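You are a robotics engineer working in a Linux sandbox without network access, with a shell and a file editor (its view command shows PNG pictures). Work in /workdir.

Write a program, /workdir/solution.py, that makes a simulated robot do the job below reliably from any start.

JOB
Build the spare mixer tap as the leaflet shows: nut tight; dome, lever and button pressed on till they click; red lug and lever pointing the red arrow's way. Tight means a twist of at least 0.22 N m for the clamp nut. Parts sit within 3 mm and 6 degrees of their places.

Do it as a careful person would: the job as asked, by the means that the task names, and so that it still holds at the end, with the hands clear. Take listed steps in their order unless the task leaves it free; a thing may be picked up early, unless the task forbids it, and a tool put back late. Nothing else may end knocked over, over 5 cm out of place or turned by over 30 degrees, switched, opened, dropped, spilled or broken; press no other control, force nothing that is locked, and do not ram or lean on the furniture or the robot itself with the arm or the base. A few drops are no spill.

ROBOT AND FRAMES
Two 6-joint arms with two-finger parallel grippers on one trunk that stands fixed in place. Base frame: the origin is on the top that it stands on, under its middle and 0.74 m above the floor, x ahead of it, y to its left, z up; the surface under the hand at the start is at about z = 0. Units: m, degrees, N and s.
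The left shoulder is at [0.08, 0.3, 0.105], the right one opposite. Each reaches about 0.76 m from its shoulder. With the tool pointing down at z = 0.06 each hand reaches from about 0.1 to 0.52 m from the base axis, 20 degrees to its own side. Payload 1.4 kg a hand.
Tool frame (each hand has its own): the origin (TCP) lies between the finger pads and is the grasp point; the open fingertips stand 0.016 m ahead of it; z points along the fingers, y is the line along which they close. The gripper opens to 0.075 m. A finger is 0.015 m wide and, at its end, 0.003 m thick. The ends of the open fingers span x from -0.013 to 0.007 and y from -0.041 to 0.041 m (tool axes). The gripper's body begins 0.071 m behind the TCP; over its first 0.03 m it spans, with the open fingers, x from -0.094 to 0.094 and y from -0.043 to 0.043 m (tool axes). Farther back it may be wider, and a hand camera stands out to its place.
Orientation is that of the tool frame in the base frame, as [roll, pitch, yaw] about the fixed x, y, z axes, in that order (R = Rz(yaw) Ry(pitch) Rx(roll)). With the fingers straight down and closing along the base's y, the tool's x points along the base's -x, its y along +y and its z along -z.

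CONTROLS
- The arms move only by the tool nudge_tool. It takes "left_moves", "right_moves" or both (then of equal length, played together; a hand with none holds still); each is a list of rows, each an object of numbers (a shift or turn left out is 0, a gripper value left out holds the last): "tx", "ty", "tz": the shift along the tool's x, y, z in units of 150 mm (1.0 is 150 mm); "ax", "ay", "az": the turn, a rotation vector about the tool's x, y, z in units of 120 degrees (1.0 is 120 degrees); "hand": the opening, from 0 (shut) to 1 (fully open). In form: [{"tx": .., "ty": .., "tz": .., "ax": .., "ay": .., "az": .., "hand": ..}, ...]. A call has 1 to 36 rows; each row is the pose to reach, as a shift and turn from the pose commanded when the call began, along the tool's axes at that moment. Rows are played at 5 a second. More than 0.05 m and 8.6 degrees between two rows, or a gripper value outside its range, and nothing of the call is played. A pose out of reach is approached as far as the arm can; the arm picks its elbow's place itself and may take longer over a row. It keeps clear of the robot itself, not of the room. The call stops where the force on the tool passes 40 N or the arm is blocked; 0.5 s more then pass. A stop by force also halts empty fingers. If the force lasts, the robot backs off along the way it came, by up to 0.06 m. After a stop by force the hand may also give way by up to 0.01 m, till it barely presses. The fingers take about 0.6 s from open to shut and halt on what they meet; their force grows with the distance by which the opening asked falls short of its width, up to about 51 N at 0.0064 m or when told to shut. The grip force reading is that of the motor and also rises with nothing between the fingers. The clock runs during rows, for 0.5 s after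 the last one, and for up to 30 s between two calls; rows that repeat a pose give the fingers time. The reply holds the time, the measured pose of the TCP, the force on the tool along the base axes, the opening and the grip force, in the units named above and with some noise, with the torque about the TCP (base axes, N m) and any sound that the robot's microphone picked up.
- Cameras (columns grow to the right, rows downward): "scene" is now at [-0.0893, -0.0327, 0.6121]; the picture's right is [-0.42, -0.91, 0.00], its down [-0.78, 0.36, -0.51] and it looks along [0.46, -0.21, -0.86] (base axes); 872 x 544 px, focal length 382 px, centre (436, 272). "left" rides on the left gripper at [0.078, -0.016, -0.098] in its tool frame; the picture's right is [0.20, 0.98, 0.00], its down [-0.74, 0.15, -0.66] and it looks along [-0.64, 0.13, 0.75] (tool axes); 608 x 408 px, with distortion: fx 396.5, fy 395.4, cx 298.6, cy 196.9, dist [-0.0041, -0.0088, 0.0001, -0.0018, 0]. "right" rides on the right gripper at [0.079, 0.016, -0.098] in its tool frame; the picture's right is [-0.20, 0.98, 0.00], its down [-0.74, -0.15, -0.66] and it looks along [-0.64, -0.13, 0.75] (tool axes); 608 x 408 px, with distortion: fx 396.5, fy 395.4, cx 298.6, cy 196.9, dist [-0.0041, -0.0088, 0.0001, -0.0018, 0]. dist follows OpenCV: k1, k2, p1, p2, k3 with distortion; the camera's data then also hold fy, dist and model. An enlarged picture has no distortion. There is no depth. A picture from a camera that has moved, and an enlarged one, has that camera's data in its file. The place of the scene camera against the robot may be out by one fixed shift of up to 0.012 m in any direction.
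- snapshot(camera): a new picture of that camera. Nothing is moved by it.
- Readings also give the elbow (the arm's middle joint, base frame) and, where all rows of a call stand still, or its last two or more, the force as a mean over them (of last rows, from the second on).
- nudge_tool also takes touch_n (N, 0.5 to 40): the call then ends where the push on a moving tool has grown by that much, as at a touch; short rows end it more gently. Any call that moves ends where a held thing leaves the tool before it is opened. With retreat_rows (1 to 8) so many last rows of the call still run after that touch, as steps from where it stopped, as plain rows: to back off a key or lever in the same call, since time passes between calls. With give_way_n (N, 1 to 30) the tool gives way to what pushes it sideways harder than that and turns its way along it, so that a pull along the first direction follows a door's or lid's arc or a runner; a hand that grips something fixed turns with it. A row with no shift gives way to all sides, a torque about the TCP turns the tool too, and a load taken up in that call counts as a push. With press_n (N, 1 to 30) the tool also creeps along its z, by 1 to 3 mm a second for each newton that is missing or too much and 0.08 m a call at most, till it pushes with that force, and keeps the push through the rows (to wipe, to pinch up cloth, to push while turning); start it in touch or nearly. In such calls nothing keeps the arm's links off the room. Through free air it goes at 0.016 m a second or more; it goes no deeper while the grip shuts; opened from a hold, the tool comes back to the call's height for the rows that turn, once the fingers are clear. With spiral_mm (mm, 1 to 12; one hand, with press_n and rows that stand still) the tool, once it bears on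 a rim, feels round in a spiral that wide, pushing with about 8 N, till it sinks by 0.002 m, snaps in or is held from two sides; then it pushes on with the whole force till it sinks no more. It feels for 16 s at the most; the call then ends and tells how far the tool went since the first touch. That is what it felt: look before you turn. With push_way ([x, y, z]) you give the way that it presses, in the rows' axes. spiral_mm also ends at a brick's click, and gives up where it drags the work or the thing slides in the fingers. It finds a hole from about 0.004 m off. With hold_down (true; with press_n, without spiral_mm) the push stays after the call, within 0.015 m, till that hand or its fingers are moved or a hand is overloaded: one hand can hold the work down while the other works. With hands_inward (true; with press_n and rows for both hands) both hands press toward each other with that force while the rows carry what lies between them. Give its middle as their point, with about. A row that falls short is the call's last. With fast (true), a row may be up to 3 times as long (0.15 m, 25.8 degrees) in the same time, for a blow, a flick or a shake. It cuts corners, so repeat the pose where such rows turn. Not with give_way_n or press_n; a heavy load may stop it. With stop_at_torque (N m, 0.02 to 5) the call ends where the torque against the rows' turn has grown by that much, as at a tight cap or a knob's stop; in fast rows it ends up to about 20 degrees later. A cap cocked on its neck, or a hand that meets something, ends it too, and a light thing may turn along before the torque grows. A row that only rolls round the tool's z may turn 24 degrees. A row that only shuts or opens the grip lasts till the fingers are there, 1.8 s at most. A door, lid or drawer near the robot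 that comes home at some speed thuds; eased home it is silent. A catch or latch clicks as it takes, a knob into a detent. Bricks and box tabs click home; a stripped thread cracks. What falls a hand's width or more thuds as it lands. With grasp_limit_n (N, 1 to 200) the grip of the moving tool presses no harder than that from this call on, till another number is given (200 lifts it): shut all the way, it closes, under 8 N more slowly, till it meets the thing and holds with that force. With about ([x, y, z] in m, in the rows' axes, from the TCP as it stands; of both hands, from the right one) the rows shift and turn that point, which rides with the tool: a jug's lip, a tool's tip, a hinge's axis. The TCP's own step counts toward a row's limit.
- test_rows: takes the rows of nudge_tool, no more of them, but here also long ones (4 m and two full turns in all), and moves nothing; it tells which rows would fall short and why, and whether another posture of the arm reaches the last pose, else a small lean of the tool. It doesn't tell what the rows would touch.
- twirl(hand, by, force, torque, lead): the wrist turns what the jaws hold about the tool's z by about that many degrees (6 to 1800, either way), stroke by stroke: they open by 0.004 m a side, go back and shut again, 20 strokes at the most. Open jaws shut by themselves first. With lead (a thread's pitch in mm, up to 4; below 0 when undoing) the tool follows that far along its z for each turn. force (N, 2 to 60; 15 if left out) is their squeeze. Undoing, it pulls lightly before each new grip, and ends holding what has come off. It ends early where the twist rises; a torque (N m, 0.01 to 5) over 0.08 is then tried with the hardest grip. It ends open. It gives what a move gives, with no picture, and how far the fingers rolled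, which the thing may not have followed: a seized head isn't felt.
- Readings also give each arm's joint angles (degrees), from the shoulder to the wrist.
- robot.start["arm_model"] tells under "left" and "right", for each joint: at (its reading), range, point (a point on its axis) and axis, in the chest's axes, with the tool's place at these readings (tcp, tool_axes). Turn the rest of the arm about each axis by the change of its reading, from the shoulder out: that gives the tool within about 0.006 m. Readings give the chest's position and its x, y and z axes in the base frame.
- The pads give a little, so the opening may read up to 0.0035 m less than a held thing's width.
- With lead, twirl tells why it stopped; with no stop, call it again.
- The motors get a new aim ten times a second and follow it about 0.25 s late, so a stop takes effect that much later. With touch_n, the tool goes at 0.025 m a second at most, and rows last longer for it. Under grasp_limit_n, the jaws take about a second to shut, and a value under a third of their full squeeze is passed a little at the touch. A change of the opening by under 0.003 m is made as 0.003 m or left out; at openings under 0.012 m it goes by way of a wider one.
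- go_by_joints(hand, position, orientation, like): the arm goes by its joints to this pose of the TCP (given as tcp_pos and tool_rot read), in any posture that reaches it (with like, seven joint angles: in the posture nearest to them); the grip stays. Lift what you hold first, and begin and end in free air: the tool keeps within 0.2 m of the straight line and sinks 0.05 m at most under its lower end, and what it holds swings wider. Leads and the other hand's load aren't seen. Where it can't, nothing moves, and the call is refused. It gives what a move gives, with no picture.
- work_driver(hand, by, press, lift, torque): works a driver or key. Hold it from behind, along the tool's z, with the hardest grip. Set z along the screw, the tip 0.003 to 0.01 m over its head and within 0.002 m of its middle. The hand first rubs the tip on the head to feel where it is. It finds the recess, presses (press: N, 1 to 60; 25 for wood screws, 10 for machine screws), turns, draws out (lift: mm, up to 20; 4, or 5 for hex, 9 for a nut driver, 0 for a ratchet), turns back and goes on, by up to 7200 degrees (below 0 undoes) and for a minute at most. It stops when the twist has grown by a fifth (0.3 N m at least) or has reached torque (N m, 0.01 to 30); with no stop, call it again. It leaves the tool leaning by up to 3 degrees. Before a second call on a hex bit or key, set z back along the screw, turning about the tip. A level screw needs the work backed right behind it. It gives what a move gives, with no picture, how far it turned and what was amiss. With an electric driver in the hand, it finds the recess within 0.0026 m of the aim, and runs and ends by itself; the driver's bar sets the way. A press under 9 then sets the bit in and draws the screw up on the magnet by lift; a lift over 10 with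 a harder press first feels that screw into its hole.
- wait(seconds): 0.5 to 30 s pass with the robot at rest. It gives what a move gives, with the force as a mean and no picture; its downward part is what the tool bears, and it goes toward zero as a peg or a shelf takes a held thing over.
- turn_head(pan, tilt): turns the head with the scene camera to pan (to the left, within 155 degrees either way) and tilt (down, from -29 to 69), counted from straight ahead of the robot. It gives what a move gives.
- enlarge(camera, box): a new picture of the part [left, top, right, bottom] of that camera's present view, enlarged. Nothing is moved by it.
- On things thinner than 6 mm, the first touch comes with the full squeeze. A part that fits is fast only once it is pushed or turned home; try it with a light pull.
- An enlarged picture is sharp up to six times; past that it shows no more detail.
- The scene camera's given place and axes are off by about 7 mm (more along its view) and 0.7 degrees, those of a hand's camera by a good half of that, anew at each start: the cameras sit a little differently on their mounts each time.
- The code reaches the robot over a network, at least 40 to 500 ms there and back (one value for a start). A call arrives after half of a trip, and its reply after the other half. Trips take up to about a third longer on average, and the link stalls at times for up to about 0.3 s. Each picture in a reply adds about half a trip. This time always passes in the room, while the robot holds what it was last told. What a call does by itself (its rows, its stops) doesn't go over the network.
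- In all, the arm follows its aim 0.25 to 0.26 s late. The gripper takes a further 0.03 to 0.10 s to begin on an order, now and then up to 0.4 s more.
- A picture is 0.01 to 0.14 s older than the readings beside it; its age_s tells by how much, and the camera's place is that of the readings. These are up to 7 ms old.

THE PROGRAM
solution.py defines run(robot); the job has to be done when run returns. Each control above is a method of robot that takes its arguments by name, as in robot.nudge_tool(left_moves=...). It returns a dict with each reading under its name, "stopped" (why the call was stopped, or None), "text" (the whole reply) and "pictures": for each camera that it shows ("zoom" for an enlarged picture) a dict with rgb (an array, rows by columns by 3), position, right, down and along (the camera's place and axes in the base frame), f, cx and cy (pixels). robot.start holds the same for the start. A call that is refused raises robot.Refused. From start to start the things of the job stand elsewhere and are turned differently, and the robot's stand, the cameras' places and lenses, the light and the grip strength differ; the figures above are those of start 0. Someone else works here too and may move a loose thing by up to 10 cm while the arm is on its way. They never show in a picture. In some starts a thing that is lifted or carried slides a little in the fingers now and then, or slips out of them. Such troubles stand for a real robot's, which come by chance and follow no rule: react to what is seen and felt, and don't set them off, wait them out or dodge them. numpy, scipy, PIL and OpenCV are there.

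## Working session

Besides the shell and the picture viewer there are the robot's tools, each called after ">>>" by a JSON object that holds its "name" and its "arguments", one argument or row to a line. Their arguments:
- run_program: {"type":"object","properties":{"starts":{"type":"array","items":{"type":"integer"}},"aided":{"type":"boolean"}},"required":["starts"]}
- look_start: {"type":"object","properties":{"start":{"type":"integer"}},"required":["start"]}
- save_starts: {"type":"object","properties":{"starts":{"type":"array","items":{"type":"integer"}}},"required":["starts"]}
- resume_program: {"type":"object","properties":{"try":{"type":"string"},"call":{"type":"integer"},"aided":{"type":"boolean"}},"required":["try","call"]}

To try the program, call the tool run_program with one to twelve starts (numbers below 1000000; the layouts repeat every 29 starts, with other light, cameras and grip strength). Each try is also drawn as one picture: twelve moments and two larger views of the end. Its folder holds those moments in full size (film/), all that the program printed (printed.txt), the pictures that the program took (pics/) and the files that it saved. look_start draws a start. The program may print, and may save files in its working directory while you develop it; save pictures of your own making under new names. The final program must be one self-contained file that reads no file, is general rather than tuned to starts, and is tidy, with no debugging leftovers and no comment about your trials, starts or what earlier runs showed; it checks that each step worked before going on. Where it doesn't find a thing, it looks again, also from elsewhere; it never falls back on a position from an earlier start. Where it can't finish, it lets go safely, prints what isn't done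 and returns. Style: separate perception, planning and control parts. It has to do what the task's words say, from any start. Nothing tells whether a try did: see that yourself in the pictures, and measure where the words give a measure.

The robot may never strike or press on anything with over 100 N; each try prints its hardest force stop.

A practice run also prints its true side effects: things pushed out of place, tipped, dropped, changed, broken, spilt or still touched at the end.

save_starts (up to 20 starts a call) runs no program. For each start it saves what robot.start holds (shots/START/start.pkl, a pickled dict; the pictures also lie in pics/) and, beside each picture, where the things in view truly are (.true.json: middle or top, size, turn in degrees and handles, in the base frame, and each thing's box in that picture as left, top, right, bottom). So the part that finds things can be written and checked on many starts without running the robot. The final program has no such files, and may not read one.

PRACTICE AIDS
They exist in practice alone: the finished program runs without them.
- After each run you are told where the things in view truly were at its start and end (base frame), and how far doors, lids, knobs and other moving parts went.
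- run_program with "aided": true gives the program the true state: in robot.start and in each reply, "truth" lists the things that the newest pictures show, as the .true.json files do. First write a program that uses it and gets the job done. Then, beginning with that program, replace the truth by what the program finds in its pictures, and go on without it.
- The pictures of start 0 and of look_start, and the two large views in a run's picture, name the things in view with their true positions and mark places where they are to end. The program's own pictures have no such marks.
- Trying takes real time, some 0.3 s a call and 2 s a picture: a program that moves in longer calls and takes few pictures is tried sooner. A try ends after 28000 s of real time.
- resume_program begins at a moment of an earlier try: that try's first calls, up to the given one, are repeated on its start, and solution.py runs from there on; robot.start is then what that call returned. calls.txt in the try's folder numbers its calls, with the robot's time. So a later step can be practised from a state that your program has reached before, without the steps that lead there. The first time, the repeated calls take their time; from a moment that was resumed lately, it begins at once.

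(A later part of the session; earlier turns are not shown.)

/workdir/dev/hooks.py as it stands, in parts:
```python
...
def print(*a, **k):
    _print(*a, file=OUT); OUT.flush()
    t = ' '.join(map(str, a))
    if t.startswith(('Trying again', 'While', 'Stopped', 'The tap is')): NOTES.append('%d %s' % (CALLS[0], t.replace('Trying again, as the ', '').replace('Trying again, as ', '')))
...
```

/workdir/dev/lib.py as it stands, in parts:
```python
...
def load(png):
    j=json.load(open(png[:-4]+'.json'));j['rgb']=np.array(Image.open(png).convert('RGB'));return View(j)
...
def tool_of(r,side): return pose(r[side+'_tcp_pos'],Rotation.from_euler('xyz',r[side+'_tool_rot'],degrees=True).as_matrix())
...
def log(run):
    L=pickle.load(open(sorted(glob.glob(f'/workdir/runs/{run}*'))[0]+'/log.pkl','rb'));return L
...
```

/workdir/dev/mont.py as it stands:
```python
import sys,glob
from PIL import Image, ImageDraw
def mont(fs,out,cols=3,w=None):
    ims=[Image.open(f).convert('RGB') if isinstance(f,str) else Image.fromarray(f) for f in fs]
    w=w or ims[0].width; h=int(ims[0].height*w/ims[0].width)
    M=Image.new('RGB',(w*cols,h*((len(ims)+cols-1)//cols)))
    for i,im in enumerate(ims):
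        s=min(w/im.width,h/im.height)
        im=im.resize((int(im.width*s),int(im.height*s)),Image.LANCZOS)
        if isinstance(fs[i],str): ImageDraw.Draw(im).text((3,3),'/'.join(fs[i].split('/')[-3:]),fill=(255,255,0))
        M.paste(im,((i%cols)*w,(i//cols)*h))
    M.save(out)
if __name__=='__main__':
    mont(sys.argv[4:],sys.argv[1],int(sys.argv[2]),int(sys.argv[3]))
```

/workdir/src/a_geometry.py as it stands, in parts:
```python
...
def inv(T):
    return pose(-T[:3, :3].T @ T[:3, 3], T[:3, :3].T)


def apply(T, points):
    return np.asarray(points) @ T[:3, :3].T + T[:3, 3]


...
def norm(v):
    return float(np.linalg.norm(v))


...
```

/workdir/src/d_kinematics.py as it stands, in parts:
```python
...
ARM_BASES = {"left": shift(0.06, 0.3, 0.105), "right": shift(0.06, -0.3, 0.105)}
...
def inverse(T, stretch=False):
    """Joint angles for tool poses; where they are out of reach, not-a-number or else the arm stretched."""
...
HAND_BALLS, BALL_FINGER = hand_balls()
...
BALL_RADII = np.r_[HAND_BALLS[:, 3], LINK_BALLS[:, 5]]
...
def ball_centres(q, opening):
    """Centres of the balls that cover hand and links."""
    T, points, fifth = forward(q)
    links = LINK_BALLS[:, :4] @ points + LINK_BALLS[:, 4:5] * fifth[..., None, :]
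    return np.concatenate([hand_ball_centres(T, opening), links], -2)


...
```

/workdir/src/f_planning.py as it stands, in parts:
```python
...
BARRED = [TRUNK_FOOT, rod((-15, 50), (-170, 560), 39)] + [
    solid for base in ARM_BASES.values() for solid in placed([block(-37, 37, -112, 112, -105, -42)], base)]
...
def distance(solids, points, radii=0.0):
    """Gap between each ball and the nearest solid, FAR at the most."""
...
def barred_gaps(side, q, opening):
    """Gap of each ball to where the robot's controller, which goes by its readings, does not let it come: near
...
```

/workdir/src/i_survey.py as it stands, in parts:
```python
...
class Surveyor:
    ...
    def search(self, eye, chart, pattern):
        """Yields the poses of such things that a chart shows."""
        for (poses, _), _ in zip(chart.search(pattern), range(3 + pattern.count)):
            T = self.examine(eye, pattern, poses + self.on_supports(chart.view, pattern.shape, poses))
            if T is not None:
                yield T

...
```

```bash
cd /workdir; cat src/d_kinematics.py; cat dev/lib.py | head -60
```

```text
# ======================================================================================
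# KINEMATICS of one arm in the frame of its own base; all functions take stacks of inputs
# ======================================================================================

ARM_BASES = {"left": shift(0.06, 0.3, 0.105), "right": shift(0.06, -0.3, 0.105)}
SHOULDER, UPPER_ARM, FOREARM, WRIST = 0.02, 0.264, (0.245, 0.06), 0.074
TOOL_OFFSET = np.array([0.044, 0.0, 0.1663])
TOOL_AXES = np.array([[0, 0, 1.0], [0, 1, 0], [-1, 0, 0]])
JOINT_LOW = np.array([-140, -80, -66, -88, -88, -118]) * DEG
JOINT_HIGH = np.array([140, 110, 66, 88, 88, 118]) * DEG
STRAIGHT_ELBOW = math.atan2(FOREARM[1], FOREARM[0]) - math.pi / 2
JOINT_STIFFNESS = np.array([80, 80, 80, 10, 10, 10.0])


def turns(axis, angles):
    """Stack of rotation matrices about the x (0), y (1) or z (2) axis."""
    R = np.zeros(np.shape(angles) + (3, 3))
    i, j = (axis + 1) % 3, (axis + 2) % 3
    R[..., axis, axis] = 1
    R[..., i, i] = R[..., j, j] = np.cos(angles)
    R[..., j, i] = np.sin(angles)
    R[..., i, j] = -R[..., j, i]
    return R


def forward(q):
    """Tool pose, the points of shoulder, elbow, forearm end and wrist, and the axis of the fifth joint."""
    swing, upper, fore, pitch = q[..., 0], q[..., 1], q[..., 1:3].sum(-1), q[..., 1:4].sum(-1)
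    out = np.cumsum([SHOULDER + 0 * upper, UPPER_ARM * np.sin(upper),
                     FOREARM[0] * np.cos(fore) + FOREARM[1] * np.sin(fore), WRIST * np.cos(pitch)], axis=0)
    high = np.cumsum([0 * upper, UPPER_ARM * np.cos(upper),
                      FOREARM[1] * np.cos(fore) - FOREARM[0] * np.sin(fore), -WRIST * np.sin(pitch)], axis=0)
    points = np.moveaxis(np.stack([out * np.cos(swing), out * np.sin(swing), high], -1), 0, -2)
    link = turns(2, swing) @ turns(1, pitch)
    T = np.zeros(q.shape[:-1] + (4, 4))
    T[..., :3, :3] = link @ turns(2, q[..., 4]) @ turns(0, q[..., 5]) @ TOOL_AXES
    T[..., :3, 3] = points[..., 3, :] + T[..., :3, :3] @ TOOL_OFFSET
    T[..., 3, 3] = 1
    return T, points, link[..., 2]


def inverse(T, stretch=False):
    """Joint angles for tool poses; where they are out of reach, not-a-number or else the arm stretched."""
    R = T[..., :3, :3]
    wrist = T[..., :3, 3] - R @ TOOL_OFFSET
    swing = np.arctan2(wrist[..., 1], wrist[..., 0])
    M = turns(2, -swing) @ R @ TOOL_AXES.T
    pitch = np.arctan2(-M[..., 2, 0], M[..., 0, 0])
    out = np.hypot(wrist[..., 0], wrist[..., 1]) - SHOULDER - WRIST * np.cos(pitch)
    high = wrist[..., 2] + WRIST * np.sin(pitch)
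    fore = math.hypot(*FOREARM)
    cosine = (out ** 2 + high ** 2 - UPPER_ARM ** 2 - fore ** 2) / (2 * UPPER_ARM * fore)
    bend = np.arccos(np.where(np.abs(cosine) <= 1, cosine, 1.0 if stretch else np.nan))
    upper = np.arctan2(out, high) - np.arctan2(fore * np.sin(bend), UPPER_ARM + fore * np.cos(bend))
    elbow = STRAIGHT_ELBOW + bend
    return np.stack([swing, upper, elbow, pitch - upper - elbow, np.arcsin(np.clip(M[..., 1, 0], -1, 1)),
                     np.arctan2(-M[..., 1, 2], M[..., 1, 1])], -1)


def joint_margin(q):
    """Least distance of any joint from its end, or of the wrist from where the first joint would lose its say."""
    upper, fore, pitch = q[..., 1], q[..., 1:3].sum(-1), q[..., 1:4].sum(-1)
    out = SHOULDER + UPPER_ARM * np.sin(upper) + FOREARM[0] * np.cos(fore) + FOREARM[1] * np.sin(fore) \
        + WRIST * np.cos(pitch)
    return np.nan_to_num(np.minimum(np.minimum(q - JOINT_LOW, JOINT_HIGH - q).min(-1), (out - 0.05) / 0.25), nan=-9.0)


def jacobian(q, point):
    """For each joint, the shift of a point that rides on the tool and the tool's turn (6 x 6)."""
    T, points, fifth = forward(q)
    level = np.stack([-np.sin(q[..., 0]), np.cos(q[..., 0]), 0 * q[..., 0]], -1)
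    axes = np.stack([UP + 0 * level, level, level, level, fifth, T[..., :3, 2]], -2)
    levers = point[..., None, :] - np.concatenate([0 * points[..., :1, :], points, points[..., 3:, :]], -2)
    return np.concatenate([np.cross(axes, levers), axes], -1)


def strain(q, wrench):
    """How far the soft joints have to be asked beyond q for a force and a torque at the tool's origin."""
    return jacobian(q, forward(q)[0][..., :3, 3]) @ wrench / JOINT_STIFFNESS


def tool_axes(heading, lean):
    """Tool pose with the fingers down, leaning forward toward the heading."""
    return turn_z(heading) @ turn_y(-lean) @ np.diag([-1.0, 1, -1, 1])


def hand_balls():
    """Balls (x, y, z, radius in metres) that cover the hand, and which finger (-1, 0, 1) moves each."""
    finger = [(5, 1.3, 15, 1.4), (-4, 1.3, 15, 1.4), (5, 1.6, 9, 1.7), (-9, 1.6, 9, 1.7), (4.5, 2.2, 2, 2.3),
              (-16, 2.2, 2, 2.3), (3.5, 3, -7, 3.1), (-22, 3, -7, 3.1), (2.5, 4.2, -17, 4.3), (-14, 4.2, -17, 4.3),
              (-29, 4.2, -17, 4.3), (0.5, 7.2, -29, 6), (-20, 7, -29, 6), (-39, 7, -29, 6), (-1, 10.5, -42, 8),
              (-28, 10, -42, 8), (-54, 9, -45, 7), (-72, 9, -50, 7), (-3, 13, -59, 10), (-30, 13, -59, 10),
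              (-60, 13, -59, 10), (-89, 10, -55, 8)]
    body = [(x, y, -78, 12) for x in (-2, -23, -44, -65, -86) for y in (-34, 0, 34)]
    body += [(-44, 0, -105, 32), (-84, 0, -98, 20), (-44, 0, -140, 32), (5, 0, -121, 10), (30, 0, -119, 13),
             (55, 0, -117, 16), (87, 14, -111, 23), (87, -14, -111, 23)]
    balls = np.array(finger + [(x, -y, z, r) for x, y, z, r in finger] + body) * MM
    return balls, np.repeat([1, -1, 0], [len(finger), len(finger), len(body)])


HAND_BALLS, BALL_FINGER = hand_balls()
CAMERA_BALLS = np.flatnonzero(HAND_BALLS[:, 0] > 0.08)
# Balls on the links: shares of shoulder, elbow, forearm end and wrist, offset along the fifth joint, radius.
LINK_BALLS = np.array([(0.75, 0.25, 0, 0, 0, 0.045), (0.5, 0.5, 0, 0, 0, 0.045), (0.25, 0.75, 0, 0, 0, 0.045),
                       (0, 1, 0, 0, 0, 0.06), (0, 0.75, 0.25, 0, 0, 0.065), (0, 0.5, 0.5, 0, 0, 0.055),
                       (0, 0.25, 0.75, 0, 0, 0.045), (0, 0, 1, 0, 0, 0.045), (0, 0, 0, 1, 0, 0.04),
                       (0, 0, 0, 1, 0.06, 0.042)])
BALL_RADII = np.r_[HAND_BALLS[:, 3], LINK_BALLS[:, 5]]
SIGHTING_WEIGHTS = 1 / np.array([0.5 * MM] * 3 + [0.0018] * 3)


def hand_ball_centres(T, opening):
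    return carried(T, HAND_BALLS[:, :3] + np.multiply.outer(np.multiply.outer(opening, BALL_FINGER), (0, 0.5, 0)))


def ball_centres(q, opening):
    """Centres of the balls that cover hand and links."""
    T, points, fifth = forward(q)
    links = LINK_BALLS[:, :4] @ points + LINK_BALLS[:, 4:5] * fifth[..., None, :]
    return np.concatenate([hand_ball_centres(T, opening), links], -2)


def dip(T, level):
    """How far the fingertips of tools at these poses reach below a level."""
    tips = np.array([(FINGER_SECTIONS[-1][1], 0, FINGER_SECTIONS[-1][0]), (FINGER_FRONT, 0, FINGER_SECTIONS[-1][0])])
    return np.maximum(level - carried(T, tips * MM)[..., 2].min(-1), 0)


class ArmModel:
    """One arm as it truly stands: its base, joint zeros and camera mount differ from what it reports."""

    SPREAD = np.r_[0.018, 0.012, 0.004, 0.012, 0.015, 0.015,
                   1e-4, 0.008, 0.008, 0.05, 0.05, 0.05,
                   0.0005, 0.0005, 0.0005, 0.004, 0.004, 0.004]

    def __init__(self, side, mount):
        self.side = side
        self.reset(mount)

    def reset(self, mount):
        self.seen_mount, self.sightings = mount, []
        self.adopt(np.zeros(len(self.SPREAD)))

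    def adopt(self, x):
        self.x = x
        self.base, self.zeros, self.mount = moved(ARM_BASES[self.side], x[:6]), x[6:12], moved(self.seen_mount, x[12:])

    def tool(self, q):
        """True tool poses at these joint readings."""
        return self.base @ forward(q + self.zeros)[0]

    def joints(self, T):
        """Joint readings at which the tool truly has these poses."""
        return inverse(inv(self.base) @ T) - self.zeros

    def margin(self, q):
        return np.minimum(joint_margin(q), joint_margin(q + self.zeros))

    def balls(self, q, opening):
        return apply(self.base, ball_centres(q + self.zeros, opening))

    def sensitivity(self, q, point):
        """How much each unknown shows, in standard errors, in a view of a point from each set of joints."""
        x, cameras = self.x, []
        for step in np.vstack([0 * x, np.diag(self.SPREAD) * 0.01]):
            self.adopt(x + step)
            cameras.append(self.tool(q) @ self.mount)
        self.adopt(x)
        D = np.array(cameras[1:]) @ np.linalg.inv(cameras[0])
        effect = np.concatenate([D[..., :3, :3] @ point + D[..., :3, 3] - point, D[..., (2, 0, 1), (1, 2, 0)]], -1)
        return (effect * SIGHTING_WEIGHTS * 100).transpose(1, 2, 0)

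    def learn(self, q, seen, truth, weights):
        """Takes in that a thing with the pose truth showed at the pose seen (camera frame), and refits."""
        self.sightings.append((q, seen, truth, weights))
        qs, seens, truths, weights = (np.array(column) for column in zip(*self.sightings))

        def misses(x):
            self.adopt(x)
            T = self.tool(qs) @ self.mount @ seens
            turn = Rotation.from_matrix(T[:, :3, :3] @ truths[:, :3, :3].transpose(0, 2, 1)).as_rotvec()
            miss = (np.c_[T[:, :3, 3] - truths[:, :3, 3], turn] * weights).ravel()
            return np.r_[miss / (1 + (miss / 2.5) ** 2) ** 0.25, x / self.SPREAD]

        self.adopt(least_squares(misses, self.x, x_scale=self.SPREAD, max_nfev=15).x)
import glob,json,pickle,sys,time,os
for _f in sorted(glob.glob('/workdir/src/[a-y]_*.py')):
    exec(compile(open(_f).read(),_f,'exec'))
from PIL import Image
from mont import mont
np.set_printoptions(precision=4,suppress=True,linewidth=170)
def load(png):
    j=json.load(open(png[:-4]+'.json'));j['rgb']=np.array(Image.open(png).convert('RGB'));return View(j)
def draw(view,things,scale=1,blockers=(),crop=False,img=None):
    im=cv2.resize(view.rgb,None,fx=scale,fy=scale,interpolation=cv2.INTER_CUBIC) if img is None else img
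    allp=[]
    for m,T in things:
        t=Trace(view,m,T,[(a,b) for a,b in things if a is not m]+list(blockers))
        if not len(t.uv):continue
        o,s=view.edges_across(t.uv,t.normals,2);hit=((abs(o)<1.2)&(s>.2)).any(1)
        for p,h in zip(t.uv,hit):
            q=(p+.5)*scale-.5;allp.append(q)
            cv2.circle(im,(int(round(q[0]*8)),int(round(q[1]*8))),8,(0,255,255) if h else (255,0,255),-1,cv2.LINE_AA,3)
    if crop and allp:
        a=np.maximum(np.min(allp,0)-25,0).astype(int);b=(np.max(allp,0)+25).astype(int);im=im[a[1]:b[1],a[0]:b[0]]
    return np.ascontiguousarray(im)
def bundle(items,build,p0,ps,widths=(4,3,2,1.4,1,.7,.7),pose_s=[.01]*3+[.05]*3,verbose=True,count=500):
    """items: list of dict(view,T,blockers); fits the shape parameters and every pose"""
    p=np.array(p0,float);p0=p.copy();ps=np.array(ps,float);n=len(p)
    for w in widths:
        D=[];cache={}
        for it in items:
            key=it.get('op');bb=build if key is None else build(key)
            if key not in cache:
                m=bb(p);cache[key]=m,[bb(p+np.eye(n)[i]*1e-2) if ps[i]>0 else m for i in range(n)]
            m,ms=cache[key]
            v,T=it['view'],it['T'];t=Trace(v,m,T,it.get('blockers',()),count)
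            if len(t.uv)<10: D.append(None);continue
            P=t.points(m)
            Jp=np.stack([((v.pixels(apply(moved(T,s),P))-t.uv)*t.normals).sum(1)/1e-5 for s in np.eye(6)*1e-5],1)
            Js=np.stack([((v.pixels(apply(T,t.points(mm)))-t.uv)*t.normals).sum(1)/1e-2 for mm in ms],1)
            o,s=v.edges_across(t.uv,t.normals,int(3*w+2));D.append([Jp,Js,o,s,np.zeros(6)])
        dp=np.zeros(n);Pp=np.diag(np.maximum(ps,1e-6)**-2.)
        for k in range(6):
            sig=max(.6,w*(1-.08*k));H=Pp.copy();g=-Pp@(p+dp-p0);keep=[]
            for d,it in zip(D,items):
                if d is None:keep.append(None);continue
                Jp,Js,o,s,dx=d;miss=o-(Jp@dx+Js@dp)[:,None];od=s*np.exp(-.5*(miss/sig)**2);tr=od/(od.sum(1,keepdims=True)+.12)
                W=tr.sum(1)/sig**2/4;r=(tr*miss).sum(1)/sig**2/4
                PP=np.diag(np.array(it.get('s',pose_s))**-2.)
                A=np.linalg.inv(Jp.T@(Jp*W[:,None])+PP);Bm=Jp.T@(Js*W[:,None]);gp=Jp.T@r-PP@dx
                H+=Js.T@(Js*W[:,None])-Bm.T@A@Bm;g+=Js.T@r-Bm.T@A@gp;keep.append((A,Bm,gp))
                it['support']=float(((abs(miss)<1.2)&(s>.2)).any(1).mean())
            st=np.linalg.solve(H,g);dp+=st
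            for d,kp in zip(D,keep):
                if d is not None:d[4]+=kp[0]@(kp[2]-kp[1]@st)
        p+=dp
        for d,it in zip(D,items):
            if d is not None:it['T']=moved(it['T'],d[4])
    if verbose:print('p',p.round(2),'\n sd',np.sqrt(np.diag(np.linalg.inv(H))).round(2),'\n support',np.round([it.get('support',0) for it in items],2))
    return p
def tool_of(r,side): return pose(r[side+'_tcp_pos'],Rotation.from_euler('xyz',r[side+'_tool_rot'],degrees=True).as_matrix())
def things(r):
    t=r['truth'];return t['things'] if isinstance(t,dict) else t
def rectify(view,T,x0,x1,y0,y1,px=4,grid=10,gain=1):
```

```bash
cd /workdir/dev; sed -n 60,140p lib.py | cut -c1-220; cat > oa1.py <<'E'
from lib import *
L=pickle.load(open('../runs/038_start113/log.pkl','rb'))
for e in L:
    if 180<=e['n']<=191:
        r=e['r']; print(e['n'],e['name'],np.array(r.get('left_joint angles',[0])),np.array(r.get('right_joint angles',[0])))
e=[e for e in L if e['n']==182][0];r=e['r']
print(r['text'])
q={s:inverse(inv(ARM_BASES[s])@tool_of(r,s)) for s in ARM_BASES}
B={s:apply(ARM_BASES[s],ball_centres(q[s],r[s+'_opening'])) for s in q}
D=np.linalg.norm(B['left'][:,None]-B['right'],axis=2)-BALL_RADII[:,None]-BALL_RADII
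for k in np.argsort(D,axis=None)[:8]:
    i,j=np.unravel_index(k,D.shape);print(i-len(HAND_BALLS),j-len(HAND_BALLS),D[i,j],B['left'][i],B['right'][j])
E
python oa1.py
```

```text
def rectify(view,T,x0,x1,y0,y1,px=4,grid=10,gain=1):
    """picture warped onto the plane z=0 of pose T (camera frame), mm ranges; x right, y up"""
    xs=np.arange(x0,x1,1/px);ys=np.arange(y1,y0,-1/px);X,Y=np.meshgrid(xs,ys)
    uv=view.pixels(apply(T,np.stack([X,Y,0*X],-1)*MM)).astype(np.float32)
    im=cv2.remap(view.rgb,uv,None,cv2.INTER_CUBIC)
    if gain!=1: im=(255*(im/255.)**(1/gain)).astype(np.uint8)
    o=im.copy()
    for g in range(int(np.ceil(x0/grid))*grid,int(x1),grid):
        cv2.line(o,(int((g-x0)*px),0),(int((g-x0)*px),im.shape[0]),(255,0,0) if g==0 else (0,255,255),1)
    for g in range(int(np.ceil(y0/grid))*grid,int(y1),grid):
        cv2.line(o,(0,int((y1-g)*px)),(im.shape[1],int((y1-g)*px)),(255,0,0) if g==0 else (0,255,255),1)
    im=cv2.addWeighted(im,.7,o,.3,0)
    for g in range(int(np.ceil(x0/grid/2))*grid*2,int(x1),grid*2): cv2.putText(im,str(g),(int((g-x0)*px)+1,12),0,.4,(255,255,0),1)
    for g in range(int(np.ceil(y0/grid/2))*grid*2,int(y1),grid*2): cv2.putText(im,str(g),(1,int((y1-g)*px)-1),0,.4,(255,255,0),1)
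    return im
TRUE_SHAPES={'mixer tap body':BOARD,'deck gasket':GASKET,'deck plate':PLATE,'swivel spout':SPOUT,'bearing ring':RING,'tap cartridge':CARTRIDGE,'clamp nut':NUT,'dome cover':DOME,'steel lever':LEVER,'lever button':BUTTON,'
def thing_of(t):
    sh=TRUE_SHAPES[t['name']];yaw=t['yaw']*DEG
    if sh in(STAND,): R=turn_z(yaw)
    elif sh is REST: R=turn_z(yaw)
    elif sh is LEAFLET: R=turn_z(yaw+90*DEG)
    else: R=turn_z(yaw-90*DEG)
    mid=sh.middle
    if sh is SPOUT:
        mid=np.array([.0855,0,.063]);R=R@(turn_y(t['tilt']*DEG) if t['tilt']<60 else turn_x(90*DEG))
    T=pose(t['centre'])@R@pose(-mid)
    if sh is not SPOUT and t['tilt']<3: T[2,3]=t['foot_top_z'][0]
    return Thing(sh,T)
def layout(st):
    out=[]
    for c in('scene','left','right'):
        for t in json.load(open(f'/workdir/shots/{st}/pics/000_{c}.true.json'))['things']:
            if t['name'] in TRUE_SHAPES and abs(t['centre'][1])<.8 and not any(o['name']==t['name'] and o['centre']==t['centre'] for o in out): out.append(t)
    return [thing_of(t) for t in out]
U6=np.r_[[1e3]*3,[1/DEG]*3]
SHAPES={s.name:s for s in TRUE_SHAPES.values()}
def log(run):
    L=pickle.load(open(sorted(glob.glob(f'/workdir/runs/{run}*'))[0]+'/log.pkl','rb'));return L
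def view_of(e):
    p=dict(e['pic']);p['rgb']=cv2.imdecode(p['rgb'],1);v=View(p)
    if 'C' in e:v.T=e['C']
    return v
def track(L,side,start):
    """per nudge: commanded joints of all rows, measured joints after"""
    aim=tool_of(start,side);out=[];B=inv(ARM_BASES[side])
    for e in L:
        rows=e['args'].get(side+'_moves')
        if e['name']!='nudge_tool' or not rows:continue
        P=[aim@twist(np.array([r[k] for k in ROW_KEYS])*ROW_UNITS) for r in rows]
        m=tool_of(e['r'],side);out.append((e['n'],inverse(B@np.array([aim]+P),True),inverse(B@m,True),e))
        aim=m if e['r']['stopped'] else P[-1]
    return out
def scatter(sets,out,cols=3,size=420):
    ims=[]
    for title,x,y,xr,yr in sets:
        im=np.full((size*2//3,size,3),255,np.uint8);H,W=im.shape[:2]
        fx=lambda v:int((v-xr[0])/(xr[1]-xr[0])*W);fy=lambda v:int(H-(v-yr[0])/(yr[1]-yr[0])*H)
        for g in np.linspace(*xr,9):cv2.line(im,(fx(g),0),(fx(g),H),(225,225,225));cv2.putText(im,'%.2g'%g,(fx(g),H-3),0,.35,(0,0,0))
        for g in np.linspace(*yr,9):cv2.line(im,(0,fy(g)),(W,fy(g)),(225,225,225));cv2.putText(im,'%.2g'%g,(2,fy(g)),0,.35,(0,0,0))
        for a,b in zip(x,y):cv2.circle(im,(fx(np.clip(a,*xr)),fy(np.clip(b,*yr))),2,(200,0,0),-1)
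        cv2.putText(im,title,(40,15),0,.5,(0,0,200));ims.append(im)
    mont(ims,out,cols,size)
def jr(r,side):
    a=np.array(r[side+'_joint angles']);s=-1 if side=='left' else 1
    return np.array([s*a[0],a[1],a[3]-90,a[4],s*(90-a[5]),s*a[6]])*DEG
def items_from(run,name,ns,mesh,reach=.012,tilt=.006,yaw=.03):
    L=log(run);out=[]
    for n in ns:
        e=L[[x['n'] for x in L].index(n)];v=view_of(e);W=e['world'];fing=(fingers_at(e['opening']),inv(e['mount']))
        ld=W['loads'].get(e['side'])
        if ld and W['things'][ld[0]][0]==name:T=e['C']@inv(e['mount'])@ld[1];tl=.08
        else:T=min([t[1] for t in W['things'] if t[0]==name],key=lambda T:norm(T[:3,3]-apply(e['C']@inv(e['mount']),[0,0,.05])));tl=tilt
        T,f=locate(v,mesh,T,[reach/2]*3+[tl,tl,yaw],[fing],reach)
        out.append(dict(view=v,T=inv(v.T)@T,blockers=[fing],T0=T,n=n,e=e))
    return out
def room_of(path):
    st=pickle.load(open(glob.glob('/workdir/runs/'+path)[0],'rb'));room=Room()
    room.things=[Thing(SHAPES[n],T,f) for n,T,f in st['world']['things']];room.walls,room.mat,room.board=st['walls'],st['mat'],room.all(BOARD,True)[0]
    for s,(h,a) in st['hands'].items():
        room.arms[s]=object.__new__(ArmModel);room.arms[s].__dict__.update(a)
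    return room,st
180 nudge_tool [-19.4 -39.8   0.  103.5  15.1  90.9   0.1] [ 64.2  36.6   0.   39.5  69.9  60.6 -42.8]
181 nudge_tool [-19.4 -39.8   0.  103.5  15.1  90.9   0.1] [ 64.1  36.3   0.   39.8  69.9  60.6 -42.9]
182 nudge_tool [ 47.7 -30.6   0.   72.4  53.4 105.   32.5] [ 64.1  36.2   0.   39.8  69.8  60.6 -42.9]
183 nudge_tool [ 47.6 -30.6   0.   72.4  53.3 104.9  32.5] [ 64.1  36.2   0.   39.8  69.8  60.6 -42.9]
184 nudge_tool [ 47.6 -30.6   0.   72.4  53.3 104.9  32.5] [ 63.9  35.    0.   39.3  68.3  59.3 -42.9]
185 nudge_tool [ 47.6 -30.6   0.   72.4  53.3 104.9  32.5] [ 64.1  35.1   0.   39.3  68.4  59.5 -42.9]
186 nudge_tool [ 47.7 -30.6   0.   72.4  53.3 104.9  32.5] [ 64.1  35.1   0.   39.3  68.4  59.5 -42.9]
187 nudge_tool [ 47.7 -30.6   0.   72.4  53.3 104.9  32.5] [ 64.1  35.1   0.   39.3  68.4  59.5 -42.9]
188 nudge_tool [ 47.7 -30.6   0.   72.4  53.3 104.9  32.5] [ 64.1  35.1   0.   39.3  68.4  59.5 -42.9]
189 nudge_tool [ 47.7 -30.6   0.   72.4  53.3 104.9  32.5] [ 64.1  35.1   0.   39.3  68.4  59.5 -42.9]
190 nudge_tool [ 47.7 -30.6   0.   72.4  53.3 104.9  32.5] [ 64.1  35.1   0.   39.3  68.4  59.5 -42.9]
191 nudge_tool [ 47.7 -30.6   0.   72.4  53.3 104.9  32.5] [ 64.1  35.1   0.   39.3  68.4  59.5 -42.9]
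time_s: 299.6
left_tcp_pos: [0.2368, 0.1359, 0.4965]
left_tool_rot: [-99.5, 58.5, -130.8]
left_force: [0.6, 0.8, -0.3]
left_moment: [-0.02, -0.01, -0.02]
left_opening: 0.0749
left_gripper_force: 0.0
left_joint angles: [47.7, -30.6, 0.0, 72.4, 53.4, 105.0, 32.5]
left_elbow: [-0.0169, 0.3849, 0.3318]
left hand out of reach, approached as far as the arm can: row 10 (row 10: the arm would meet the other arm; short by 0.015 m and 3.0 degrees)
right_tcp_pos: [0.2298, 0.1771, 0.2235]
right_tool_rot: [-173.5, 43.4, -61.2]
right_force: [0.6, 0.8, -2.6]
right_moment: [0.03, 0.01, -0.02]
right_opening: 0.0259
right_gripper_force: 49.6
right_joint angles: [64.1, 36.2, 0.0, 39.8, 69.8, 60.6, -42.9]
right_elbow: [0.137, -0.142, 0.3181]
left joints allow a turn about the tool's z of: [80.0, 0.0]
chest position: [0.0, -0.0001, 0.1051]
chest axes: [[1.0, 0.0, 0.0], [0.0, 1.0, 0.0], [0.0, 0.0, 1.0]]
head pan, tilt: [-9.9, 57.0]
-67 9 0.022431786642102026 [0.2641 0.1547 0.471 ] [0.2743 0.1413 0.4073]
-65 9 0.024186734669011813 [0.2592 0.1582 0.4713] [0.2743 0.1413 0.4073]
-63 9 0.026858656870851504 [0.2538 0.1626 0.4721] [0.2743 0.1413 0.4073]
-66 9 0.030249338360950638 [0.2672 0.1583 0.4786] [0.2743 0.1413 0.4073]
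-61 9 0.03127945523182276 [0.2469 0.1684 0.4733] [0.2743 0.1413 0.4073]
-64 9 0.03614226910004154 [0.264  0.1637 0.4833] [0.2743 0.1413 0.4073]
-59 9 0.03649673611116468 [0.2394 0.1751 0.4744] [0.2743 0.1413 0.4073]
-45 7 0.038284227559142694 [0.2312 0.097  0.5109] [0.2345 0.0593 0.4351]
```

```bash
cd /workdir/dev; cat > oa2.py <<'E'
from lib import *
import re
for f in sorted(glob.glob('../runs/03[0-9]*/out.txt')):
    ns=[int(re.search(r'\[(\d+) ',l).group(1)) for l in open(f) if "would meet" in l or 'near the robot' in l]
    if not ns: continue
    try: L=pickle.load(open(f[:-7]+'log.pkl','rb'))
    except Exception as e: continue
    for n in ns[:2]:
        e=[e for e in L if e['n']==n][0];r=e['r'];s='left' if 'left_moves' in e['args'] else 'right'
        q=inverse(inv(ARM_BASES[s])@tool_of(r,s),True);op=r[s+'_opening']
        g=barred_gaps(s,q,op);k=g.argmin();c=apply(ARM_BASES[s],ball_centres(q,op))
        why=[l for l in r['text'].split('\n') if 'would meet' in l or 'near the' in l][0]
        each=[distance([b],c,BALL_RADII).min() for b in BARRED]
        print(f[8:20],n,s,'gap %.1f'%(g[k]*1e3),'ball',k,(HAND_BALLS[k]*1e3 if k<len(HAND_BALLS) else ''),(c[k]*1e3).round(0),(np.array(each)*1e3).round(0),'op %.0f'%(op*1e3),why[-70:])
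E
python oa2.py; grep -l BARRED *.py
```

```text
037_start106 397 left gap 19.1 ball 40 [ -3. -13. -59.  10.] [ 119. -211.   82.] [50. 50. 42. 19.] op 66 the arm would meet the robot's body; short by 0.006 m and 0.0 degrees)
038_start113 182 left gap 50.0 ball 0 [ 5.   1.3 15.   1.4] [264. 155. 471.] [50. 50. 50. 50.] op 75 0: the arm would meet the other arm; short by 0.015 m and 3.0 degrees)
038_start113 185 right gap 50.0 ball 0 [ 5.   1.3 15.   1.4] [214. 183. 225.] [50. 50. 50. 50.] op 26 1: the arm would meet the other arm; short by 0.006 m and 1.0 degrees)
exp10.py
oa2.py
oor.py
oor3.py
p.py
pr2.pyTraceback (most recent call last):
  File "/workdir/dev/oa2.py", line 4, in <module>
    ns=[int(re.search(r'\[(\d+) ',l).group(1)) for l in open(f) if "would meet" in l or 'near the robot' in l]
            ^^^^^^^^^^^^^^^^^^^^^^^^^^^^^^
AttributeError: 'NoneType' object has no attribute 'group'
```

```bash
cd /workdir/dev; sed -i 's/for l in open(f) if "would meet" in l or .near the robot. in l\]/for l in open(f) if l.startswith("  [") and ("would meet" in l or "near the robot" in l)]/' oa2.py; sed -i 's#03\[0-9\]\*#0[23][0-9]*#' oa2.py; python oa2.py; cat oor3.py | cut -c1-200; cat pr2.py | cut -c1-200; cat exp10.py | cut -c1-200
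```

```text
020_start55/ 114 left gap 50.0 ball 0 [ 5.   1.3 15.   1.4] [-86.  40. 566.] [50. 50. 50. 50.] op 75 the arm would meet the robot's body; short by 0.009 m and 1.0 degrees)
022_start43/ 353 right gap -0.8 ball 11 [  0.5   7.2 -29.    6. ] [ 102. -197.   59.] [50. 50. 50. -1.] op 51 the arm would meet the robot's body; short by 0.003 m and 0.0 degrees)
022_start43/ 367 right gap -2.8 ball 36 [ -1.  -10.5 -42.    8. ] [ 102. -193.   62.] [50. 50. 50. -3.] op 51 the arm would meet the robot's body; short by 0.004 m and 0.0 degrees)
022_start46/ 443 left gap 3.3 ball 34 [-20.  -7. -29.   6.] [ 105. -195.   68.] [49. 50. 50.  3.] op 33 the arm would meet the robot's body; short by 0.004 m and 0.0 degrees)
022_start46/ 458 left gap 3.5 ball 32 [-29.   -4.2 -17.    4.3] [ 105. -206.   61.] [50. 50. 50.  4.] op 33 the arm would meet the robot's body; short by 0.004 m and 0.0 degrees)
022_start47/ 487 left gap -1.0 ball 11 [  0.5   7.2 -29.    6. ] [ 38. 183.  61.] [50. 38. -1. 50.] op 33 the arm would meet the robot's body; short by 0.011 m and 0.0 degrees)
022_start47/ 498 left gap -3.2 ball 6 [ 3.5  3.  -7.   3.1] [ 33. 188.  60.] [50. 50. -3. 50.] op 33 the arm would meet the robot's body; short by 0.006 m and 2.0 degrees)
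022_start49/ 208 right gap 1.7 ball 4 [4.5 2.2 2.  2.3] [  90. -416.   61.] [50. 50. 50.  2.] op 64 arm near the robot's body); the commanded pose is now the measured one
022_start49/ 217 right gap -3.1 ball 27 [-16.   -2.2   2.    2.3] [  96. -397.   57.] [50. 50. 50. -3.] op 64 the arm would meet the robot's body; short by 0.015 m and 0.0 degrees)
022_start54/ 116 right gap -3.9 ball 5 [-16.    2.2   2.    2.3] [  94. -191.   61.] [50. 50. 50. -4.] op 64 the arm would meet the robot's body; short by 0.011 m and 5.0 degrees)
022_start54/ 128 right gap -4.8 ball 8 [  2.5   4.2 -17.    4.3] [  96. -190.   43.] [50. 50. 50. -5.] op 64 the arm would meet the robot's body; short by 0.007 m and 0.0 degrees)
024_start82/ 516 left gap 50.0 ball 0 [ 5.   1.3 15.   1.4] [315. 140. 146.] [50. 50. 50. 50.] op 35 1: the arm would meet the other arm; short by 0.004 m and 1.0 degrees)
025_start1/o 155 right gap 9.6 ball 14 [ -1.   10.5 -42.    8. ] [  61. -171.   66.] [37. 50. 50. 10.] op 66 the arm would meet the robot's body; short by 0.003 m and 1.0 degrees)
037_start106 397 left gap 19.1 ball 40 [ -3. -13. -59.  10.] [ 119. -211.   82.] [50. 50. 42. 19.] op 66 the arm would meet the robot's body; short by 0.006 m and 0.0 degrees)
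038_start113 182 left gap 50.0 ball 0 [ 5.   1.3 15.   1.4] [264. 155. 471.] [50. 50. 50. 50.] op 75 0: the arm would meet the other arm; short by 0.015 m and 3.0 degrees)
038_start113 185 right gap 50.0 ball 0 [ 5.   1.3 15.   1.4] [214. 183. 225.] [50. 50. 50. 50.] op 26 1: the arm would meet the other arm; short by 0.006 m and 1.0 degrees)
038_start116 232 right gap 3.6 ball 18 [ -3.  13. -59.  10.] [ 137. -327.   90.] [50. 50. 50. 20.] op 64 the arm would meet the robot's body; short by 0.006 m and 0.0 degrees)
038_start116 235 right gap 0.2 ball 18 [ -3.  13. -59.  10.] [ 135. -323.   90.] [50. 50. 50. 17.] op 75 arm near the robot's body); the commanded pose is now the measured one
038_start118 404 left gap 1.6 ball 5 [-16.    2.2   2.    2.3] [  81. -184.   55.] [50. 50. 50.  2.] op 52 the arm would meet the robot's body; short by 0.008 m and 0.0 degrees)
from lib import *
import re
O=pickle.load(open('/tmp/oor.pkl','rb'))
seen=set()
for o in O:
    m=' '.join(o['msg'])
    if "robot's body" not in m or not o['run'].startswith(('02','017')): continue
    k=(o['run'],o['side'])
    if sum(x==k for x,_ in seen)>=2: continue
    seen.add((k,o['n']))
    side=o['side'];B=ARM_BASES[side]
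    q=inverse(inv(B)@o['end'],True)
    c=apply(B,ball_centres(q,o['op']))
    nh=len(HAND_BALLS)
    g=np.hypot(c[:,0],c[:,1])-BALL_RADII;k=g.argmin()
    g2=distance(BARRED[0],c,BALL_RADII);j=g2[:nh].argmin()
    print(o['run'],o['n'],side,(q/DEG).round(),'tcp',(o['end'][:3,3]*1e3).round(),'trunk',k,round(g[k]*1e3),(c[k]*1e3).round(),'| sh',j,round(g2[j]*1e3),(c[j]*1e3).round())
from lib import *
import re,collections
P=pickle.load(open('/workdir/runs/023_start0/probes.pkl','rb'))
free=[];bad=[]
for side,Q,t in P:
    m=re.search(r'\(row (\d+): ([^;]*); short by ([\d.]+) m and ([\d.]+)',t)
    if not m: free+=[(side,q) for q in Q[[-1,-6,-12]]]
    elif 'body' in m.group(2):
        k=int(m.group(1))-1
        if float(m.group(4))<8 and float(m.group(3))<.012 and k>8:
            bad.append((side,Q[k],float(m.group(3)),float(m.group(4))))
            if k>3: free.append((side,Q[k-3]))
pickle.dump((free,bad),open('/tmp/probes.pkl','wb'))
print(len(free),len(bad))
nh=len(HAND_BALLS)
def gaps(side,q):
    c=apply(ARM_BASES[side],ball_centres(q,.075))
    own=placed([disc(67,-105,50)],ARM_BASES[side]);oth=placed([disc(67,-105,50)],ARM_BASES[other_side(side)])
    a=distance(own,c[:nh],BALL_RADII[:nh]);b=distance(oth,c,BALL_RADII);t=distance(BARRED[1],c,BALL_RADII)
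    return c,a,b,t
rows=[]
for side,q,s,d in bad:
    c,a,b,t=gaps(side,q);rows.append((a.min(),a.argmin(),b.min(),b.argmin(),t.min(),t.argmin()))
R=np.array(rows);kind=R[:,[0,2,4]].argmin(1)
for k,n in enumerate(('own','other','trunk')):
    r=R[kind==k];print(n,len(r),np.percentile(r[:,2*k]*1e3,[0,10,25,50,75,90,100]).round())
    for ball,cnt in collections.Counter(r[:,2*k+1].astype(int)).most_common(14):
        x=r[r[:,2*k+1]==ball,2*k]*1e3;print('   ',ball,(HAND_BALLS[ball]*1e3).round() if ball<nh else LINK_BALLS[ball-nh],cnt,np.percentile(x,[0,25,50,75,100]).round())
def probe(job):
    w=job.worker; w.unfold(); rng=np.random.default_rng(1); out=[]
    for side,count in (('right',1100),('left',300)):
        h=w.hands[side]; B=ARM_BASES[side]; sg=1 if side=='left' else -1
        start=np.array([0,0,10,60,0,0])*DEG
        h.through([h.goal,FOLDED,start])
        n=0
        while n<count:
            kind=rng.random()
            if kind<.6:
                a=rng.uniform(-2.4,2.4); r=rng.uniform(.05,.2); p=B[:3,3]*(1,1,0)+(r*math.cos(a),r*math.sin(a),rng.uniform(.015,.2))
            elif kind<.8: p=np.array([rng.uniform(0,.2),rng.uniform(-.25,.25),rng.uniform(.015,.3)])
            else: p=np.array([rng.uniform(-.05,.25),-sg*rng.uniform(.05,.3),rng.uniform(.015,.2)])
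            T=pose(p)@tool_axes(rng.uniform(0,6.283),rng.uniform(-40,55)*DEG)@turn_x(rng.normal(0,.1))
            q=inverse(inv(B)@T)
            if not joint_margin(q)>1*DEG: continue
            c=apply(B,ball_centres(q,.075))
            if (c[:,2]-BALL_RADII).min()<-.005: continue
            g=min(distance(BARRED[0],c[:len(HAND_BALLS)],HAND_BALLS[:,3]).min(),distance(BARRED[1],c,BALL_RADII).min())
            if not -.03<g<.035: continue
            s=np.r_[np.linspace(0,.7,9)[1:],np.linspace(.7,1,27)[1:]]
            Q=start+s[:,None]*(q-start); P=B@forward(Q)[0]
            rows=[dict(zip(ROW_KEYS,map(float,untwist(inv(h.aim)@X)/ROW_UNITS))) for X in P]
            try: r=w.rig.robot.test_rows(**{side+'_moves':rows})
            except w.rig.robot.Refused as e: print('refused',e); n+=1; continue
            out.append((side,Q,r['text'])); n+=1
        h.through([start,FOLDED,PARKED[side]])
    pickle.dump(out,open('probes.pkl','wb'))
def run(robot): dev_main(robot,probe)
```

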